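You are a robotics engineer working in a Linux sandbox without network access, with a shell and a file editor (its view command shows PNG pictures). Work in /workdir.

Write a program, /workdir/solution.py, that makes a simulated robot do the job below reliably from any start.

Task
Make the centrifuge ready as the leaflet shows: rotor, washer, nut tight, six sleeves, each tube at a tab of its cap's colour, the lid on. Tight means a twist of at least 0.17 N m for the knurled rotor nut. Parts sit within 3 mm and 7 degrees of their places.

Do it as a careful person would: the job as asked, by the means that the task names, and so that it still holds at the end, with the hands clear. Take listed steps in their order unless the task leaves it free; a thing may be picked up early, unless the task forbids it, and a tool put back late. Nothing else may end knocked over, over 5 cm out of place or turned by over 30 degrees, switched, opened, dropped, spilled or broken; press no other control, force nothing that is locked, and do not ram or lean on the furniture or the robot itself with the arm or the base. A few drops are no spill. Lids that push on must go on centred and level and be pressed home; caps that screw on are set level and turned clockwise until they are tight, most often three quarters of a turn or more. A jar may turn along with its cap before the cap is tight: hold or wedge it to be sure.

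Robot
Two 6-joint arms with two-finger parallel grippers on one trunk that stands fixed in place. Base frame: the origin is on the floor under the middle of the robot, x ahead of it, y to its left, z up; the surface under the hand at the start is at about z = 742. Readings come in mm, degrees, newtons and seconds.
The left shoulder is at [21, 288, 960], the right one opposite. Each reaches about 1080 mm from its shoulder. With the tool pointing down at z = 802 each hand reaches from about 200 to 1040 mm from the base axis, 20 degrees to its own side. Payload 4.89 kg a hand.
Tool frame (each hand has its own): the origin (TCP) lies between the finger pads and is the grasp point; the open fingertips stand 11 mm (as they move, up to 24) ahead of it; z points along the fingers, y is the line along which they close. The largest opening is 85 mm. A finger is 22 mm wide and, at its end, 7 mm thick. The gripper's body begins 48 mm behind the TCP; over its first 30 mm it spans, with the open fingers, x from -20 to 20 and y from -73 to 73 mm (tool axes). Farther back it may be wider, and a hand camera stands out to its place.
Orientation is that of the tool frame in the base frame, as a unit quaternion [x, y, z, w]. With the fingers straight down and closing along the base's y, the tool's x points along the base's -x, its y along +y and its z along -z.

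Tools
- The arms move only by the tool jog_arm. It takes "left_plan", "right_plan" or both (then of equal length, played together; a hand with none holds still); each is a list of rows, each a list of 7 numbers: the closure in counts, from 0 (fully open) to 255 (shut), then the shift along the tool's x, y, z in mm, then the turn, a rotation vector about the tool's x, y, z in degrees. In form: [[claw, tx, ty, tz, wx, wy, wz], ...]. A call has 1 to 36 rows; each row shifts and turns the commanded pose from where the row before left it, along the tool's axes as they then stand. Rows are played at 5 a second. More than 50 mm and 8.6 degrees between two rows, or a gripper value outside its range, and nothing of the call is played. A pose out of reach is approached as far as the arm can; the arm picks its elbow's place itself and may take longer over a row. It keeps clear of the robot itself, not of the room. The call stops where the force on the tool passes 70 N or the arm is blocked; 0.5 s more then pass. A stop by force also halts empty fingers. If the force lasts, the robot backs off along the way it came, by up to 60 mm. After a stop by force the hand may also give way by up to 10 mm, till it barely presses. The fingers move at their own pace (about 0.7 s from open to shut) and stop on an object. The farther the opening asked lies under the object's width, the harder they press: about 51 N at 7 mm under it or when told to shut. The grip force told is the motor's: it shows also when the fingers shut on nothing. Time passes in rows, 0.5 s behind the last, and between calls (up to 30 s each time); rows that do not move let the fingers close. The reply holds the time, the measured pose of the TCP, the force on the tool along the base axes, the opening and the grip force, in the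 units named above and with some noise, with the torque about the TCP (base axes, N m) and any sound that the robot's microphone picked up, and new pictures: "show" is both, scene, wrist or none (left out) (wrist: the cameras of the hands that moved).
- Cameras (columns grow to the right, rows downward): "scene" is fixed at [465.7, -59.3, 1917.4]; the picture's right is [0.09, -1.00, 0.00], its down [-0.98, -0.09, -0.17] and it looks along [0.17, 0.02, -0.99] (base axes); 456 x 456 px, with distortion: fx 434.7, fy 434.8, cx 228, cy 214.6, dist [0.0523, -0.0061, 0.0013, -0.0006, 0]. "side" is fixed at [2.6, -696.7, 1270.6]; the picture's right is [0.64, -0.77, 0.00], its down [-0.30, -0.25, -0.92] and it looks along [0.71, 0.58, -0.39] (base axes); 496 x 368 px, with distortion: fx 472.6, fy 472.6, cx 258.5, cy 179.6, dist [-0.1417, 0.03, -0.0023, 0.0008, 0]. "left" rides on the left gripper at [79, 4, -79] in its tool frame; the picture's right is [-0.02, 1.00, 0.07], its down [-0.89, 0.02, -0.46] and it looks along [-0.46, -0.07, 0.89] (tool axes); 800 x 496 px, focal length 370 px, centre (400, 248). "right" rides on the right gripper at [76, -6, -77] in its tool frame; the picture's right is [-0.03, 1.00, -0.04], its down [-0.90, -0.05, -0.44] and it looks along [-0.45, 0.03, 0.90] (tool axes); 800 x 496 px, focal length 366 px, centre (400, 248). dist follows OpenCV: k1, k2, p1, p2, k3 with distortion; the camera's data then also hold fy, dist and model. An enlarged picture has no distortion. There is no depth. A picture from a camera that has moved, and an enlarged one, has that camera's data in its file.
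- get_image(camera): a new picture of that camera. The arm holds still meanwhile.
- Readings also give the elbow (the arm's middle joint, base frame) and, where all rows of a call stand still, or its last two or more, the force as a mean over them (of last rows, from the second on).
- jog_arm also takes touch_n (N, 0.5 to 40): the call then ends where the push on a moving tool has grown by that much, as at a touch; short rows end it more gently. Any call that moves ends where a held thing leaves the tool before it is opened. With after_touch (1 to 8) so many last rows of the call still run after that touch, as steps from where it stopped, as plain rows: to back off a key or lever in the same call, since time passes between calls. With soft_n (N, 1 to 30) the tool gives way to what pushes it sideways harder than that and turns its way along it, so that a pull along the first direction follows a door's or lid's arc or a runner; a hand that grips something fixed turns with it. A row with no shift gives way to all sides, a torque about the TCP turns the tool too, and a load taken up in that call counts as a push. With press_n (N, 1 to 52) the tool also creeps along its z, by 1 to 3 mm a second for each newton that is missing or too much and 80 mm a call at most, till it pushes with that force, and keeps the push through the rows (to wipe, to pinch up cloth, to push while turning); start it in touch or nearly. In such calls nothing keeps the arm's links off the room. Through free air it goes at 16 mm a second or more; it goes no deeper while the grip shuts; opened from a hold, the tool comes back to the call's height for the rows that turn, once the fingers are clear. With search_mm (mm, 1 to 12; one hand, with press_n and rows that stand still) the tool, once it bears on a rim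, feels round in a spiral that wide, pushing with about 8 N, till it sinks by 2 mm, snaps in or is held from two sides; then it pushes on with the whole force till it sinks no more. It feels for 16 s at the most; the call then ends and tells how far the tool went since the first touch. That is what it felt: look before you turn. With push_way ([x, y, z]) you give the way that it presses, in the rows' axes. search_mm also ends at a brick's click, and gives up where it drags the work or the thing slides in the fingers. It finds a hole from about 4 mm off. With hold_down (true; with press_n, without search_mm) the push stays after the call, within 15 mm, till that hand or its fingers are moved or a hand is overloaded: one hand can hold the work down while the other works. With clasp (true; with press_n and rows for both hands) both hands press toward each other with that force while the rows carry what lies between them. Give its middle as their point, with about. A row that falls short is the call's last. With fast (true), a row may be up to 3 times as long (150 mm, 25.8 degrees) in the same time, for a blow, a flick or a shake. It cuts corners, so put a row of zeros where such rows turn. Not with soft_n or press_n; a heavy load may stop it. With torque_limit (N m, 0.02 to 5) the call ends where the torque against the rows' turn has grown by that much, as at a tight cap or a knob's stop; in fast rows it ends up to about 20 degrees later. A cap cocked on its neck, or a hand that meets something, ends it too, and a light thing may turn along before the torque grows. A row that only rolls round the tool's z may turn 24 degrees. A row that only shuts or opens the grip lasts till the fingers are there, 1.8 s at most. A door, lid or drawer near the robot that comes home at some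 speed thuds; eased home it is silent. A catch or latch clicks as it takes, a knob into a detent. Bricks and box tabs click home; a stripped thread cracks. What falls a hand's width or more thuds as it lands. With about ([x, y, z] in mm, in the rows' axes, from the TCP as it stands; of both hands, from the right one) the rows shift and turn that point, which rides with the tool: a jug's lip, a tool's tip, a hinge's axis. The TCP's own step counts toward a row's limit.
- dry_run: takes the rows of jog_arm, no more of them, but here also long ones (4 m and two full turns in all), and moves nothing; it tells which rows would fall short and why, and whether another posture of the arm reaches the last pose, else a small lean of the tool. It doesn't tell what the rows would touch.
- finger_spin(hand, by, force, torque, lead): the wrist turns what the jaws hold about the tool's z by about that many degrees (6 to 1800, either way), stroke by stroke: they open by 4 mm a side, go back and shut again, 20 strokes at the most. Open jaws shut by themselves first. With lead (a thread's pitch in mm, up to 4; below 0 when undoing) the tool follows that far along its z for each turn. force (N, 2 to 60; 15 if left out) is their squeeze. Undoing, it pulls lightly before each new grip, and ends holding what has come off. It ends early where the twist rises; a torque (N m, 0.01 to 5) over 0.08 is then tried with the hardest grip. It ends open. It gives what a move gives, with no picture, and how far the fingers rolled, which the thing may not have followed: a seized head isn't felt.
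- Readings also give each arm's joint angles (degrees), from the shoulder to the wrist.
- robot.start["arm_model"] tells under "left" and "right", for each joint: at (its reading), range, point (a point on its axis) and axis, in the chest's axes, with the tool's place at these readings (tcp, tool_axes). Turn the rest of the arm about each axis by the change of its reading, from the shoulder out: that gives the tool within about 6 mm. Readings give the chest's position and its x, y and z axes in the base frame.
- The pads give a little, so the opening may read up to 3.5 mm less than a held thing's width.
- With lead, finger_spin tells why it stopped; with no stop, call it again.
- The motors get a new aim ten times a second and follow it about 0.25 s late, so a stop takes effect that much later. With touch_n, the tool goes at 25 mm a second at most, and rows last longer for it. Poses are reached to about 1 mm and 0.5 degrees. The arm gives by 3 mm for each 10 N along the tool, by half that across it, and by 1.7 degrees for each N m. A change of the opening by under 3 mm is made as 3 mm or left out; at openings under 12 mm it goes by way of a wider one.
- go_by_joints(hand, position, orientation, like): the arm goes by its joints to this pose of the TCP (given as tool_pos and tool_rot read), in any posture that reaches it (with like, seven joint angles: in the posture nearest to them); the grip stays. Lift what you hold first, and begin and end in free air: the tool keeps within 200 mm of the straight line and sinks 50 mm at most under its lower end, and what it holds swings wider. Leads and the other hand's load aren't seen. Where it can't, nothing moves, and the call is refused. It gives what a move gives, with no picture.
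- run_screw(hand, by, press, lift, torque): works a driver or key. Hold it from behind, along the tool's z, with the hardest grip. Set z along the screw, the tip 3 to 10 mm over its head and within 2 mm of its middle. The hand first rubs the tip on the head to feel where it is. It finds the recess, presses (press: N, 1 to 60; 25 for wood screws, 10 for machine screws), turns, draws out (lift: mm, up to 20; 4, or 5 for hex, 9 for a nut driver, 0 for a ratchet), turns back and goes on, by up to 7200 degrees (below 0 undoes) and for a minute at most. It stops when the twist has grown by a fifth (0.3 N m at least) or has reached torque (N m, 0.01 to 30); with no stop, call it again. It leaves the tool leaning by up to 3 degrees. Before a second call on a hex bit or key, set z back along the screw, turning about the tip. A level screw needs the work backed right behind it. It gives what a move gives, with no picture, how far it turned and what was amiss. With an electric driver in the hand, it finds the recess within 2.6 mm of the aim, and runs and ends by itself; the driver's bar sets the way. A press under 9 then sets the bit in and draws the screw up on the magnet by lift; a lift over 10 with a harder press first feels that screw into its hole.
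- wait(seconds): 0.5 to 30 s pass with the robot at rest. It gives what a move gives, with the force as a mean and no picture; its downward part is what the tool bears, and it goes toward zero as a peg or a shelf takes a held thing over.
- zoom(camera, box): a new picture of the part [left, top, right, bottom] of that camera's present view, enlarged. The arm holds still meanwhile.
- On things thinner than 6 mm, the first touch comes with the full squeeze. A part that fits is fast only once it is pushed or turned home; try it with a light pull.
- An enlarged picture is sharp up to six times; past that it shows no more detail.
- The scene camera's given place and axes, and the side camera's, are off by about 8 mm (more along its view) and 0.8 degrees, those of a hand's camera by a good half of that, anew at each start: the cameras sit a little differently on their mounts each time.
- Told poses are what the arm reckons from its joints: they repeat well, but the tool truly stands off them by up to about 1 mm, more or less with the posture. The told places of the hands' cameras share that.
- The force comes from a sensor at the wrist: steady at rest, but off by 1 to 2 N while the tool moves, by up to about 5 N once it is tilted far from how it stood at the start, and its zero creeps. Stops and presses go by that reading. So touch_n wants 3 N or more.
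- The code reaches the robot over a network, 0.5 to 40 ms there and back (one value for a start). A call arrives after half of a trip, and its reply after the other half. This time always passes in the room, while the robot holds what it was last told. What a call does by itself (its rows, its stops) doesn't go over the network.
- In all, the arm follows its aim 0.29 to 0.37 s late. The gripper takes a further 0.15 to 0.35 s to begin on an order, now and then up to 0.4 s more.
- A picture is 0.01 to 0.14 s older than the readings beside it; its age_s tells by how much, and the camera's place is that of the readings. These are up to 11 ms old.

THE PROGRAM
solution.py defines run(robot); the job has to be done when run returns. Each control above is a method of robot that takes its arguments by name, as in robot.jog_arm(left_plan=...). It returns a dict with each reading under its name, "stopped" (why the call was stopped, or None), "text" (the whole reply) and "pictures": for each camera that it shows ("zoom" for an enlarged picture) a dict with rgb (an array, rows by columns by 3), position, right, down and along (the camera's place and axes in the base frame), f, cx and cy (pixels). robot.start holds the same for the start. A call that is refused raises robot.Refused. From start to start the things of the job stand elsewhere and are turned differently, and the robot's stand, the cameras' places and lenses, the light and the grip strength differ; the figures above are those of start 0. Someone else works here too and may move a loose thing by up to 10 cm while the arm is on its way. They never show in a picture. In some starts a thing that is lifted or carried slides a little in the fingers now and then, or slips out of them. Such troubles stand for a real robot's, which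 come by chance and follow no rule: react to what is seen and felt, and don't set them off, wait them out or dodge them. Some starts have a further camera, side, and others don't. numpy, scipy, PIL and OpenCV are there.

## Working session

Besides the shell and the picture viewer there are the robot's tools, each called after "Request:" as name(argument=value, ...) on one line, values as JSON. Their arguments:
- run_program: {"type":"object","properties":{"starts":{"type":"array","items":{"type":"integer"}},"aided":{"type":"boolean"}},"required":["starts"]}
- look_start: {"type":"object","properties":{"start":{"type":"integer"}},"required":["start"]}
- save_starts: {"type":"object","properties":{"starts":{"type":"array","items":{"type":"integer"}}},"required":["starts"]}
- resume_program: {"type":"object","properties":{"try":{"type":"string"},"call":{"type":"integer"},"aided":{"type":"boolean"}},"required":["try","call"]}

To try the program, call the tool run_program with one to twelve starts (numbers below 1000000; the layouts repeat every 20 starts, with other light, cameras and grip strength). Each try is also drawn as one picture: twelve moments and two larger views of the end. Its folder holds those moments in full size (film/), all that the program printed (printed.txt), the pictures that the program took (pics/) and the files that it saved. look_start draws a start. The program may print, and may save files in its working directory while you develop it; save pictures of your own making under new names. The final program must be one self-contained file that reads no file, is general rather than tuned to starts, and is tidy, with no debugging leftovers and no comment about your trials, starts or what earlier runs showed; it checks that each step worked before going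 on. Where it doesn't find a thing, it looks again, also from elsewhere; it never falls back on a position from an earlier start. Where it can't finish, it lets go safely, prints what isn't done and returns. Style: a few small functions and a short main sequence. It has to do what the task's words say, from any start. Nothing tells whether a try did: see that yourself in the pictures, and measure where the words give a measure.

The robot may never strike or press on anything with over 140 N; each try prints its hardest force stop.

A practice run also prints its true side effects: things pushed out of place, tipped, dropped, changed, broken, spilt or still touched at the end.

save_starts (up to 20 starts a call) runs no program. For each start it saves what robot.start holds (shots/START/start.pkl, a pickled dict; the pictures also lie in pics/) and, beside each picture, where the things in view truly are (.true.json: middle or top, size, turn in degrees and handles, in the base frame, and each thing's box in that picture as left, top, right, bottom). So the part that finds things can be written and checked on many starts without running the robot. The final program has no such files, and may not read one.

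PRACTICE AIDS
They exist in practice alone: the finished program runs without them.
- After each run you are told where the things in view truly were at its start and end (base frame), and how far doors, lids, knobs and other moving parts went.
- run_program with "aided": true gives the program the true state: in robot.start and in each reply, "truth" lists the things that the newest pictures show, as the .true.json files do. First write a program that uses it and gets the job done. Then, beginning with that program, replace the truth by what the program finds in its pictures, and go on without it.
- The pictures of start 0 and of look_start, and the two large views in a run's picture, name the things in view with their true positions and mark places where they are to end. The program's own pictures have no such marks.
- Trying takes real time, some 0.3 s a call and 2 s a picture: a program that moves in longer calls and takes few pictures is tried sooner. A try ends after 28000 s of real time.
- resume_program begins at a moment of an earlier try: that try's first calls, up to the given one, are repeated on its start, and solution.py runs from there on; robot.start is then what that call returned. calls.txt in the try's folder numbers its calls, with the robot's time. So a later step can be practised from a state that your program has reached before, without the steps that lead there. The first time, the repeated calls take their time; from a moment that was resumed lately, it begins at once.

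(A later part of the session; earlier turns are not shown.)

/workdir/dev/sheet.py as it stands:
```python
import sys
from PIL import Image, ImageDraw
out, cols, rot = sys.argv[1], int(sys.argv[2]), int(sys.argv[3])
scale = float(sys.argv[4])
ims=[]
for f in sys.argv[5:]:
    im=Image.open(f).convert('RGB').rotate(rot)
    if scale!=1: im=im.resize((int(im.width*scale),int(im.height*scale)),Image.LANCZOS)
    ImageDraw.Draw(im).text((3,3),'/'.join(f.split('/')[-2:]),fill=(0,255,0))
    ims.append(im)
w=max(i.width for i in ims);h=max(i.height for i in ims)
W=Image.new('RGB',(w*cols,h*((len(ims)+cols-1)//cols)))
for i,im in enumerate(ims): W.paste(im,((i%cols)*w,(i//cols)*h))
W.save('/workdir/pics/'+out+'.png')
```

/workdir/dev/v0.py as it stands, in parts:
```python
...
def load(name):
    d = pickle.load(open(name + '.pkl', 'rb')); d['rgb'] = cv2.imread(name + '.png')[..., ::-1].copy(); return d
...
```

```bash
cd /workdir && python dev/sheet.py a 3 180 0.66 runs/002_start0/rotor_right.png runs/002_start0/rack_right.png runs/002_start0/cent_right.png runs/003_start0/sp0_zoom.png runs/003_start0/sp1_zoom.png runs/003_start0/sp2_zoom.png runs/004_start0/rothover_right.png runs/004_start0/wlook_right.png runs/004_start0/whover_right.png runs/004_start0/nlook_right.png runs/005_start0/nhover_right.png runs/005_start0/ndone_right.png && python dev/sheet.py b 3 180 0.66 runs/005_start0/slook0_right.png runs/005_start0/scarry0_right.png runs/005_start0/shover0_right.png runs/005_start0/sin0_right.png runs/005_start0/tlook0_right.png runs/005_start0/tcarry0_right.png runs/005_start0/thover0_right.png runs/005_start0/tin1_right.png runs/005_start0/lid0_left.png runs/005_start0/lid4_left.png runs/005_start0/lidhover_left.png runs/005_start0/lidon_left.png
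```

```text
(no output)
```

View /workdir/pics/a.png

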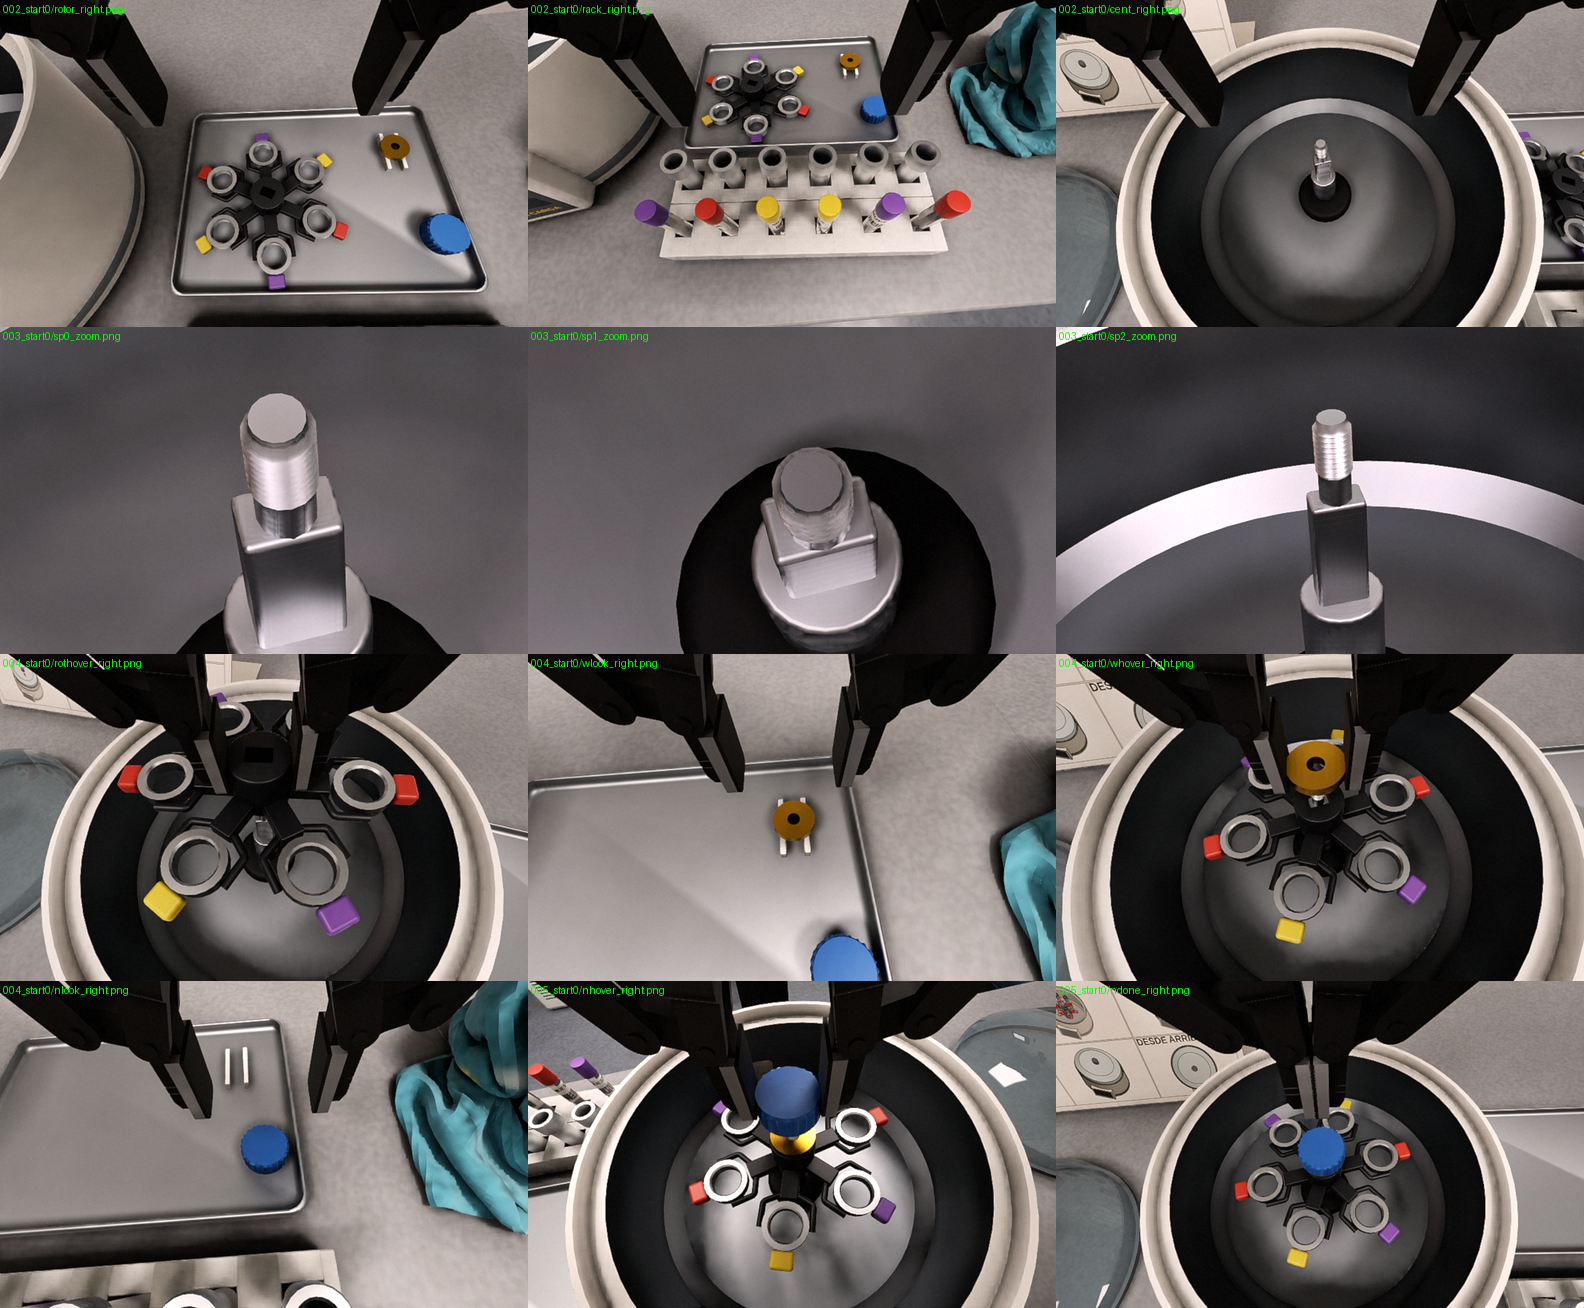

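View /workdir/pics/b.png

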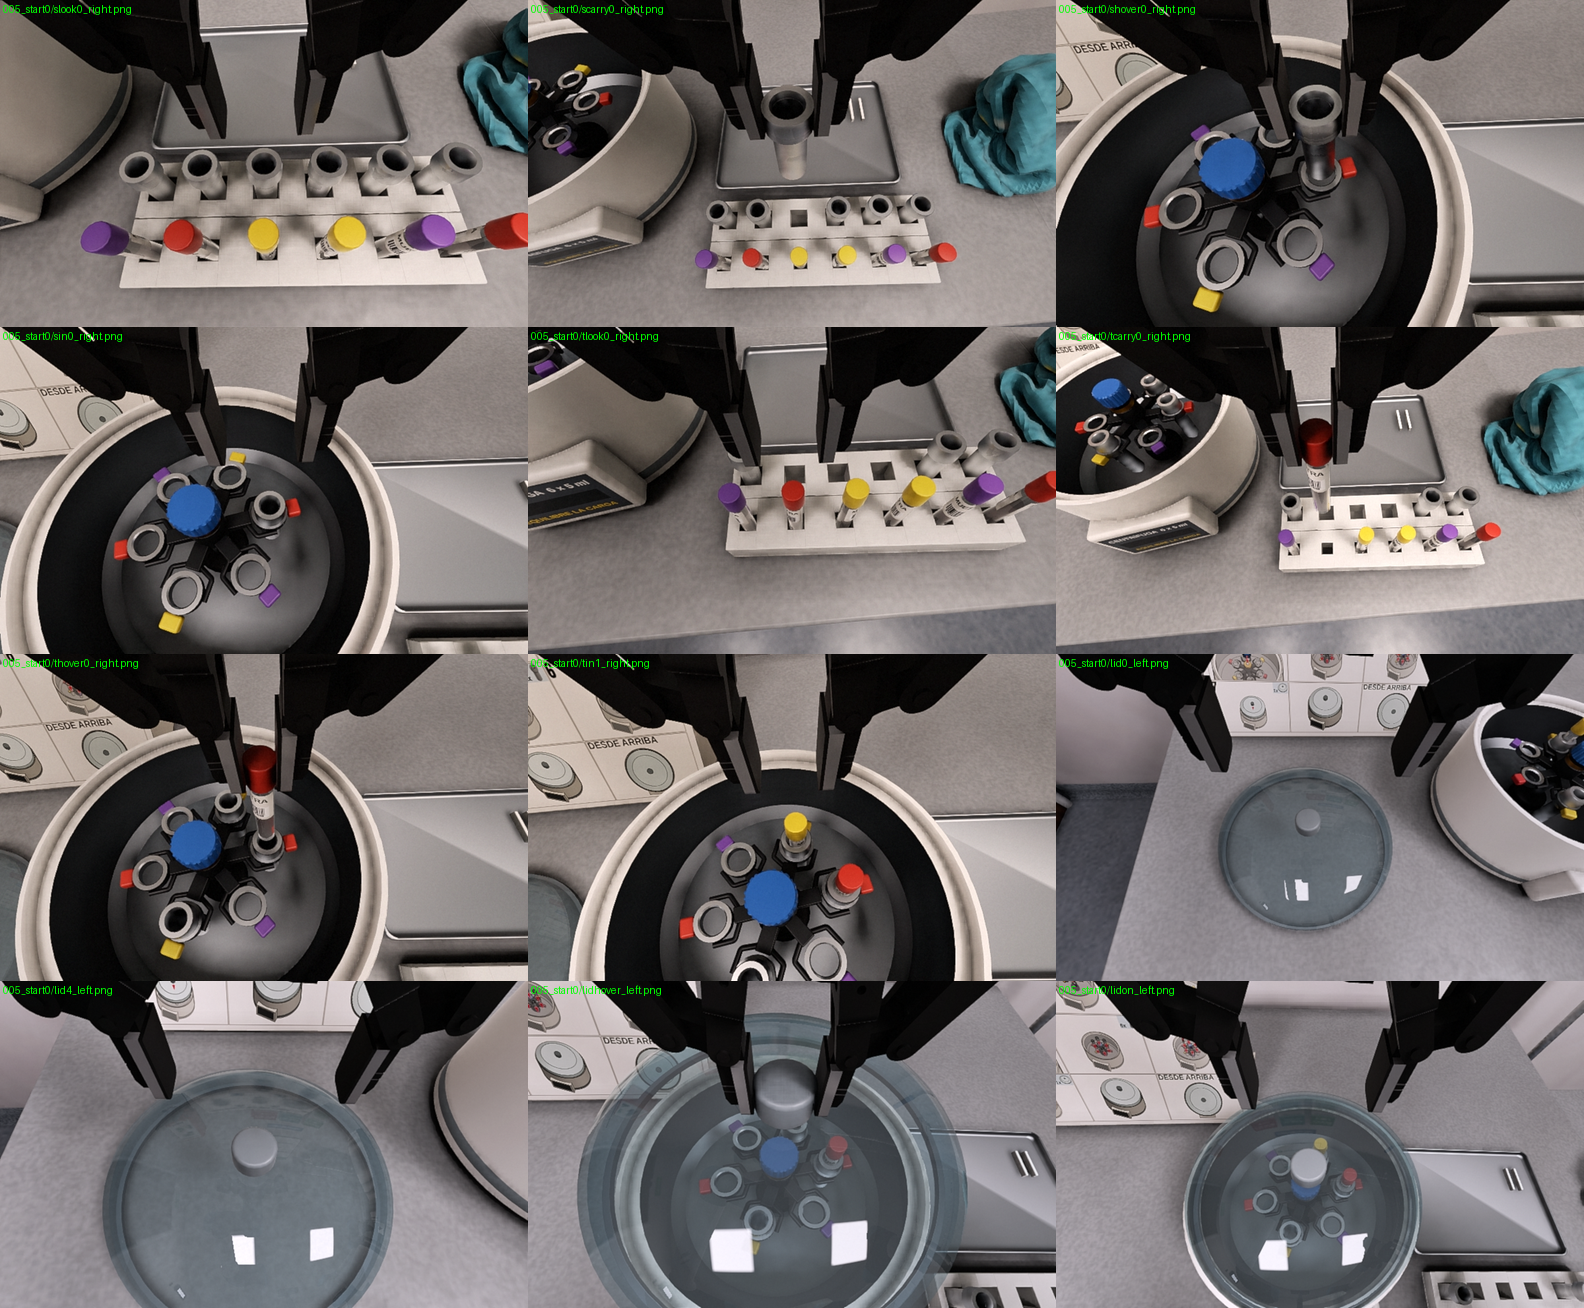

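```bash
cd /workdir && ls runs/005_start0/pics | head -20 | tr '\n' ' '; ls runs/005_start0/pics | wc -l; du -sh runs/*; df -h . | tail -1; head -30 runs/005_start0/calls.txt | cut -c1-200; tail -5 runs/005_start0/calls.txt | cut -c1-200; cat runs/005_start0/pics/$(ls runs/005_start0/pics | grep json | head -1); python -c "
import pickle
d=pickle.load(open('shots/0/start.pkl','rb'))
import pprint
pprint.pprint(d['arm_model'],width=200,compact=True)
print({k:v for k,v in d.items() if k not in ('pictures','arm_model','text','truth')})
print({k:(v if k!='rgb' else v.shape) for k,v in d['pictures']['right'].items()})
print({k:(v if k!='rgb' else v.shape) for k,v in d['pictures']['scene'].items()})
"; grep -n -i "turn\|back\|spin" runs/005_start0/printed.txt | cut -c1-260 | head -24
```

```text
057_zoom.json 057_zoom.png 067_right.json 067_right.png 068_zoom.json 068_zoom.png 071_right.json 071_right.png 072_zoom.json 072_zoom.png 074_right.json 074_right.png 075_zoom.json 075_zoom.png 081_right.json 081_right.png 082_zoom.json 082_zoom.png 097_right.json 097_right.png 178
23M	runs/002_start0
35M	runs/003_start0
35M	runs/004_start0
81M	runs/005_start0
/dev/vda        252G  1.7G   80G   3% /
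1 2.3 s jog_arm
2 5.8 s jog_arm
3 7.8 s jog_arm
4 8.8 s jog_arm
5 9.7 s jog_arm
6 11.1 s jog_arm
7 11.1 s get_image
8 11.2 s zoom
9 12.9 s jog_arm
10 15.0 s jog_arm
11 16.1 s jog_arm
12 16.9 s jog_arm
13 16.9 s get_image
14 17.0 s zoom
15 17.0 s get_image
16 20.7 s jog_arm
17 20.7 s get_image
18 22.4 s jog_arm
19 23.6 s jog_arm
20 23.6 s get_image
21 23.6 s zoom
22 23.7 s get_image
23 26.4 s jog_arm
24 27.8 s jog_arm
25 27.8 s get_image
26 27.9 s zoom
27 28.9 s jog_arm
28 30.0 s jog_arm
29 30.8 s jog_arm
30 32.9 s jog_arm
243 278.8 s get_image
244 280.9 s jog_arm
245 280.9 s get_image
246 282.4 s jog_arm
247 282.4 s get_image
{"position": [667.3, -450.8, 912.2], "right": [0.0828, 0.9958, 0.0383], "down": [0.8915, -0.0912, 0.4437], "along": [0.4453, -0.0026, -0.8953], "f": 1462.4, "cx": 372.0, "cy": 224.0, "age_s": 0.044}{'left': {'at': [16.61, 7.74, 0.0, 90.85, 98.57, 90.0, 16.61],
          'axis': [[0.0, 0.0, -1.0], [0.2859, 0.9583, 0.0], [0.0, 0.0, 0.0], [0.2859, 0.9583, 0.0], [-0.2859, -0.9583, 0.0], [0.9583, -0.2859, -0.0003], [0.0003, -0.0001, 1.0]],
          'point': [[60.0, 420.0, 0.0], [20.6, 287.8, 0.0], [20.6, 287.8, 0.0], [112.9, 396.9, 421.1], [484.3, 286.1, 362.6], [448.0, 164.4, 362.6], [543.8, 135.8, 262.6]],
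          'range': [[-170.0, 170.0], [-95.0, 112.0], [0.0, 0.0], [2.0, 164.0], [-66.0, 273.0], [-170.0, 170.0], [-175.0, 175.0]],
          'slides': [False, False, False, False, False, False, False],
          'tcp': [543.8, 135.9, 120.5],
          'tool_axes': [[-1.0, 0.0, 0.0003], [0.0, 1.0, 0.0001], [-0.0003, 0.0001, -1.0]]},
 'right': {'at': [-18.54, -6.58, 0.0, 107.64, 101.07, 90.06, -18.58],
           'axis': [[0.0, 0.0, 1.0], [0.318, 0.9481, 0.0], [0.0, 0.0, 0.0], [0.318, 0.9481, 0.0], [-0.318, -0.9481, 0.0], [-0.9481, 0.318, -0.0001], [-0.0002, -0.0011, -1.0]],
           'point': [[60.0, -420.0, 0.0], [103.9, -289.2, 0.0], [103.9, -289.2, 0.0], [16.1, -397.9, 422.2], [380.8, -520.2, 347.0], [421.2, -399.8, 347.0], [516.0, -431.7, 247.0]],
           'range': [[-170.0, 170.0], [-95.0, 112.0], [0.0, 0.0], [2.0, 164.0], [-66.0, 273.0], [-170.0, 170.0], [-175.0, 175.0]],
           'slides': [False, False, False, False, False, False, False],
           'tcp': [516.0, -431.9, 105.0],
           'tool_axes': [[-1.0, -0.0006, 0.0002], [-0.0006, 1.0, -0.0011], [-0.0002, -0.0011, -1.0]]}}
{'stopped': None, 'time_s': 0.0, 'left_tool_pos': [543.7, 135.7, 1080.4], 'left_tool_rot': [0.0, 1.0, 0.0, 0.0], 'left_wrist_force': [0.0, 0.0, 0.0], 'left_wrist_torque': [0.0, 0.0, 0.0], 'left_finger_gap': 85.3, 'left_grip_force': 0.0, 'left_joint angles': [16.6, 7.7, 0.0, 90.8, 98.6, 90.0, 16.6], 'left_elbow': [113.0, 396.9, 1381.1], 'right_tool_pos': [515.9, -431.8, 1064.9], 'right_tool_rot': [0.0, 1.0, -0.001, 0.0], 'right_wrist_force': [0.0, 0.0, 0.0], 'right_wrist_torque': [0.0, 0.0, 0.0], 'right_finger_gap': 85.3, 'right_grip_force': 0.0, 'right_joint angles': [-18.5, -6.6, 0.0, 107.6, 101.1, 90.1, -18.6], 'right_elbow': [16.1, -397.8, 1382.0], 'chest position': [-0.0, 0.2, 960.0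], 'chest axes': [[1.0, 0.0, 0.0], [0.0, 1.0, 0.0], [0.0, 0.0, 1.0]]}
{'position': array([ 438.8, -438.7, 1142.2]), 'right': array([0.0301, 0.9987, 0.0415]), 'down': array([ 0.8951, -0.0455,  0.4436]), 'along': array([ 0.4449,  0.0238, -0.8953]), 'f': 365.6, 'cx': 400.0, 'cy': 248.0, 'age_s': 0.027, 'rgb': (496, 800, 3)}
{'position': array([ 465.7,  -59.3, 1917.4]), 'right': array([ 0.0896, -0.996 ,  0.    ]), 'down': array([-0.9813, -0.0883, -0.1712]), 'along': array([ 0.1705,  0.0153, -0.9852]), 'f': 434.7, 'cx': 228.0, 'cy': 214.6, 'fy': 434.8, 'dist': array([ 0.0523, -0.0061,  0.0013, -0.0006,  0.    ]), 'model': 'radial', 'age_s': 0.034, 'rgb': (456, 456, 3)}
8:   TEXT ["right joints allow a turn about the tool's z of: [320.0, -20.0]"]
10:   TEXT ["right joints allow a turn about the tool's z of: [320.0, -20.0]", "stopped in row 12 (right hand): the force on the tool changed by as much as was asked; the commanded pose now lies on the row's line, as far along as the tool got"]
13:72.1 turn | pos [772.5, -44.6, 914.7] rot [-1.518e+02 -0.000e+00 -1.000e-01] F [0.3, -0.8, 0.3] T [0.06, 0.02, 0.02] gap 31.7 gf 50.7 stop None {}
14:   TEXT ["right joints allow a turn about the tool's z of: [0.0, -340.0]"]
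15:76.1 back | pos [772.6, -44.9, 914.9] rot [ 1.702e+02 -0.000e+00  1.000e-01] F [-0.5, 0.0, -0.5] T [-0.01, -0.07, 0.01] gap 44.3 gf 0.1 stop None {}
17:81.5 turn | pos [772.6, -44.7, 913.7] rot [-152.    0.   -0.] F [-0.6, -1.3, 2.3] T [0.17, -0.11, 0.02] gap 31.3 gf 51.3 stop None {}
18:   TEXT ["right joints allow a turn about the tool's z of: [0.0, -340.0]"]
19:85.6 back | pos [772.3, -44.7, 913.0] rot [170.4   0.   -0. ] F [-0.2, 0.1, -0.6] T [-0.03, -0.02, 0.0] gap 43.9 gf 0.0 stop None {}
21:90.9 turn | pos [772.1, -45.2, 912.1] rot [-1.518e+02 -1.000e-01 -1.000e-01] F [0.1, 0.2, 3.2] T [-0.06, -0.04, 0.02] gap 31.7 gf 50.7 stop None {}
22:   TEXT ["right joints allow a turn about the tool's z of: [0.0, -340.0]"]
23:94.9 back | pos [772.3, -44.7, 912.0] rot [1.704e+02 1.000e-01 0.000e+00] F [-0.1, -0.2, 0.3] T [0.03, 0.0, 0.0] gap 44.3 gf 0.1 stop None {}
25:100.7 turn | pos [772.2, -44.8, 910.9] rot [-1.521e+02  1.000e-01 -1.000e-01] F [-0.2, -0.2, 3.1] T [0.01, -0.03, 0.02] gap 32.0 gf 51.0 stop None {}
26:   TEXT ["right joints allow a turn about the tool's z of: [0.0, -340.0]"]
27:104.5 back | pos [772.5, -44.7, 909.9] rot [ 1.701e+02  1.000e-01 -1.000e-01] F [-1.0, 0.1, 0.4] T [-0.02, -0.14, 0.0] gap 43.6 gf 0.0 stop None {}
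29:110.3 turn | pos [772.8, -44.6, 909.0] rot [-1.518e+02 -1.000e-01 -2.000e-01] F [-0.1, -1.0, 0.2] T [0.08, -0.03, 0.03] gap 31.3 gf 51.3 stop None {}
30:   TEXT ["right joints allow a turn about the tool's z of: [0.0, -340.0]"]
31:114.5 back | pos [772.6, -45.0, 908.8] rot [ 1.704e+02  0.000e+00 -1.000e-01] F [-0.3, -0.4, -0.7] T [0.05, -0.04, 0.0] gap 43.9 gf 0.1 stop None {}
33:119.8 turn | pos [772.4, -44.9, 907.8] rot [-1.518e+02 -0.000e+00 -1.000e-01] F [-0.3, -0.8, 0.2] T [0.07, -0.08, 0.03] gap 31.3 gf 50.3 stop None {}
34:   TEXT ["right joints allow a turn about the tool's z of: [0.0, -340.0]"]
35:123.9 back | pos [772.2, -44.8, 907.3] rot [1.701e+02 1.000e-01 0.000e+00] F [-0.6, 0.2, -0.4] T [-0.02, -0.07, -0.01] gap 43.9 gf 0.0 stop None {}
37:128.8 turn | pos [772.0, -44.6, 906.2] rot [-51.2  -0.   -0.3] F [-0.7, 0.3, -0.2] T [0.07, -0.08, -0.05] gap 31.3 gf 50.8 stop stopped in row 12 (right hand): the torque grew by the amount asked; the commanded pose is now the measured one {'stopped in row 
38:   TEXT ["right joints allow a turn about the tool's z of: [100.0, -240.0]", 'stopped in row 12 (right hand): the torque grew by the amount asked; the commanded pose is now the measured one']
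39:143.2 spin | pos [772.2, -44.9, 906.1] rot [-72.3  -0.2  -0.3] F [-0.6, 0.1, -0.2] T [-0.02, -0.08, -0.01] gap 46.8 gf 0.1 stop the twist at the wrist rose to the torque asked for {'fingers rolled': 8.0, 'strokes': 2}
137:   TEXT ["left joints allow a turn about the tool's z of: [190.0, -150.0]"]
```

```bash
cd /workdir && python - <<'E'
import json,glob,pickle,numpy as np
for s in range(20):
    T={}
    for f in glob.glob(f'shots/{s}/pics/*.true.json'):
        for t in json.load(open(f))['things']:
            T[(t['name'],tuple(t['centre']))]=t
    d=pickle.load(open(f'shots/{s}/start.pkl','rb'))
    g=lambda n:[tuple(int(v) for v in t['centre'][:2]) for k,t in T.items() if n in k[0]]
    sl=sorted(g('sleeve'),key=lambda p:p[1])
    print(s,'C',g('benchtop'),[t['yaw'] for k,t in T.items() if 'benchtop' in k[0]],'L',g('lid'),'R',g('six'),'W',g('washer'),'S',sl[0],sl[-1],'hands',np.round(d['left_tool_pos']).astype(int),np.round(d['right_tool_pos']).astype(int),d['pictures']['right']['f'],d['pictures']['left']['f'])
E
python dev/sheet.py a 4 0 0.9 $(for i in 1 3 7 9 10 15 16 18; do echo shots/$i/pics/*scene.png; done)
```

```text
0 C [(765, -45)] [-78.0] L [(708, 308)] R [(783, -300)] W [(832, -430)] S (654, -459) (657, -244) hands [ 544  136 1080] [ 516 -432 1065] 365.6 369.5
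1 C [(677, 26)] [73.0] L [(646, 380)] R [(761, -234)] W [(812, -350)] S (597, -394) (576, -180) hands [ 541  147 1122] [ 660 -417 1113] 400.0 351.7
2 C [(750, 49)] [-65.0] L [(694, 407)] R [(818, -220)] W [(870, -335)] S (715, -421) (671, -211) hands [ 549  111 1109] [ 617 -392 1045] 360.3 379.1
3 C [(789, 131)] [-81.0] L [(691, 437)] R [(842, -160)] W [(883, -273)] S (698, -306) (709, -91) hands [ 535  167 1073] [ 591 -215 1066] 438.6 412.5
4 C [(768, -59)] [-86.0] L [(752, 285)] R [(837, -290)] W [(881, -403)] S (690, -446) (654, -234) hands [ 471   52 1117] [ 614 -524 1108] 409.9 408.7
5 C [(657, 1)] [-108.0] L [(700, 307)] R [(721, -311)] W [(750, -438)] S (517, -438) (584, -200) hands [ 614   93 1038] [ 523 -348 1035] 435.7 370.1
6 C [(739, 25)] [-67.0] L [(772, 377)] R [(822, -263)] W [(856, -387)] S (654, -381) (676, -167) hands [ 635  192 1062] [ 654 -429 1030] 420.2 441.4
7 C [(729, -11)] [-175.0] L [(722, 342)] R [(754, -286)] W [(794, -397)] S (618, -396) (626, -181) hands [ 546  126 1102] [ 530 -285 1078] 422.7 399.7
8 C [(559, -115)] [-108.0] L [(634, 211)] R [(626, -380)] W [(670, -486)] S (457, -524) (477, -310) hands [ 559   30 1029] [ 490 -484 1060] 416.2 371.9
9 C [(579, 29)] [-90.0] L [(559, 402)] R [(759, -196)] W [(761, -345)] S (583, -407) (568, -164) hands [ 606  159 1028] [ 527 -353 1090] 424.6 409.1
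10 C [(724, 115)] [-87.0] L [(699, 422)] R [(775, -193)] W [(828, -316)] S (621, -343) (598, -94) hands [ 534  170 1108] [ 714 -339 1028] 393.4 355.5
11 C [(713, -23)] [-92.0] L [(662, 270)] R [(732, -329)] W [(752, -452)] S (569, -458) (557, -243) hands [ 559   42 1086] [ 522 -389 1097] 441.3 380.1
12 C [(592, 10)] [-78.0] L [(686, 284)] R [(656, -282)] W [(689, -416)] S (504, -433) (496, -218) hands [ 550  107 1081] [ 627 -416 1117] 389.7 379.6
13 C [(723, -112)] [-75.0] L [(739, 229)] R [(782, -397)] W [(769, -530)] S (568, -501) (639, -298) hands [ 558   57 1056] [ 533 -474 1110] 433.3 358.8
14 C [(750, -34)] [-98.0] L [(685, 334)] R [(772, -270)] W [(797, -389)] S (585, -440) (587, -225) hands [ 556   73 1072] [ 621 -420 1038] 439.8 396.7
15 C [(539, 123)] [81.0] L [(533, 476)] R [(704, -109)] W [(765, -225)] S (508, -300) (535, -87) hands [ 503  247 1084] [ 514 -223 1109] 359.6 429.5
16 C [(727, -23)] [164.0] L [(740, 350)] R [(805, -303)] W [(834, -428)] S (620, -455) (648, -242) hands [ 551  102 1123] [ 522 -370 1057] 441.3 361.0
17 C [(582, 36)] [-78.0] L [(577, 362)] R [(587, -271)] W [(608, -403)] S (426, -419) (448, -160) hands [ 542  143 1062] [ 653 -364 1028] 380.2 367.7
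18 C [(702, 202)] [-107.0] L [(731, 510)] R [(846, -72)] W [(884, -184)] S (699, -251) (628, -48) hands [ 600  410 1100] [ 529 -186 1107] 405.9 360.3
19 C [(679, 39)] [-107.0] L [(671, 388)] R [(712, -212)] W [(769, -323)] S (524, -403) (564, -191) hands [ 633  143 1054] [ 557 -316 1081] 357.3 405.5
```

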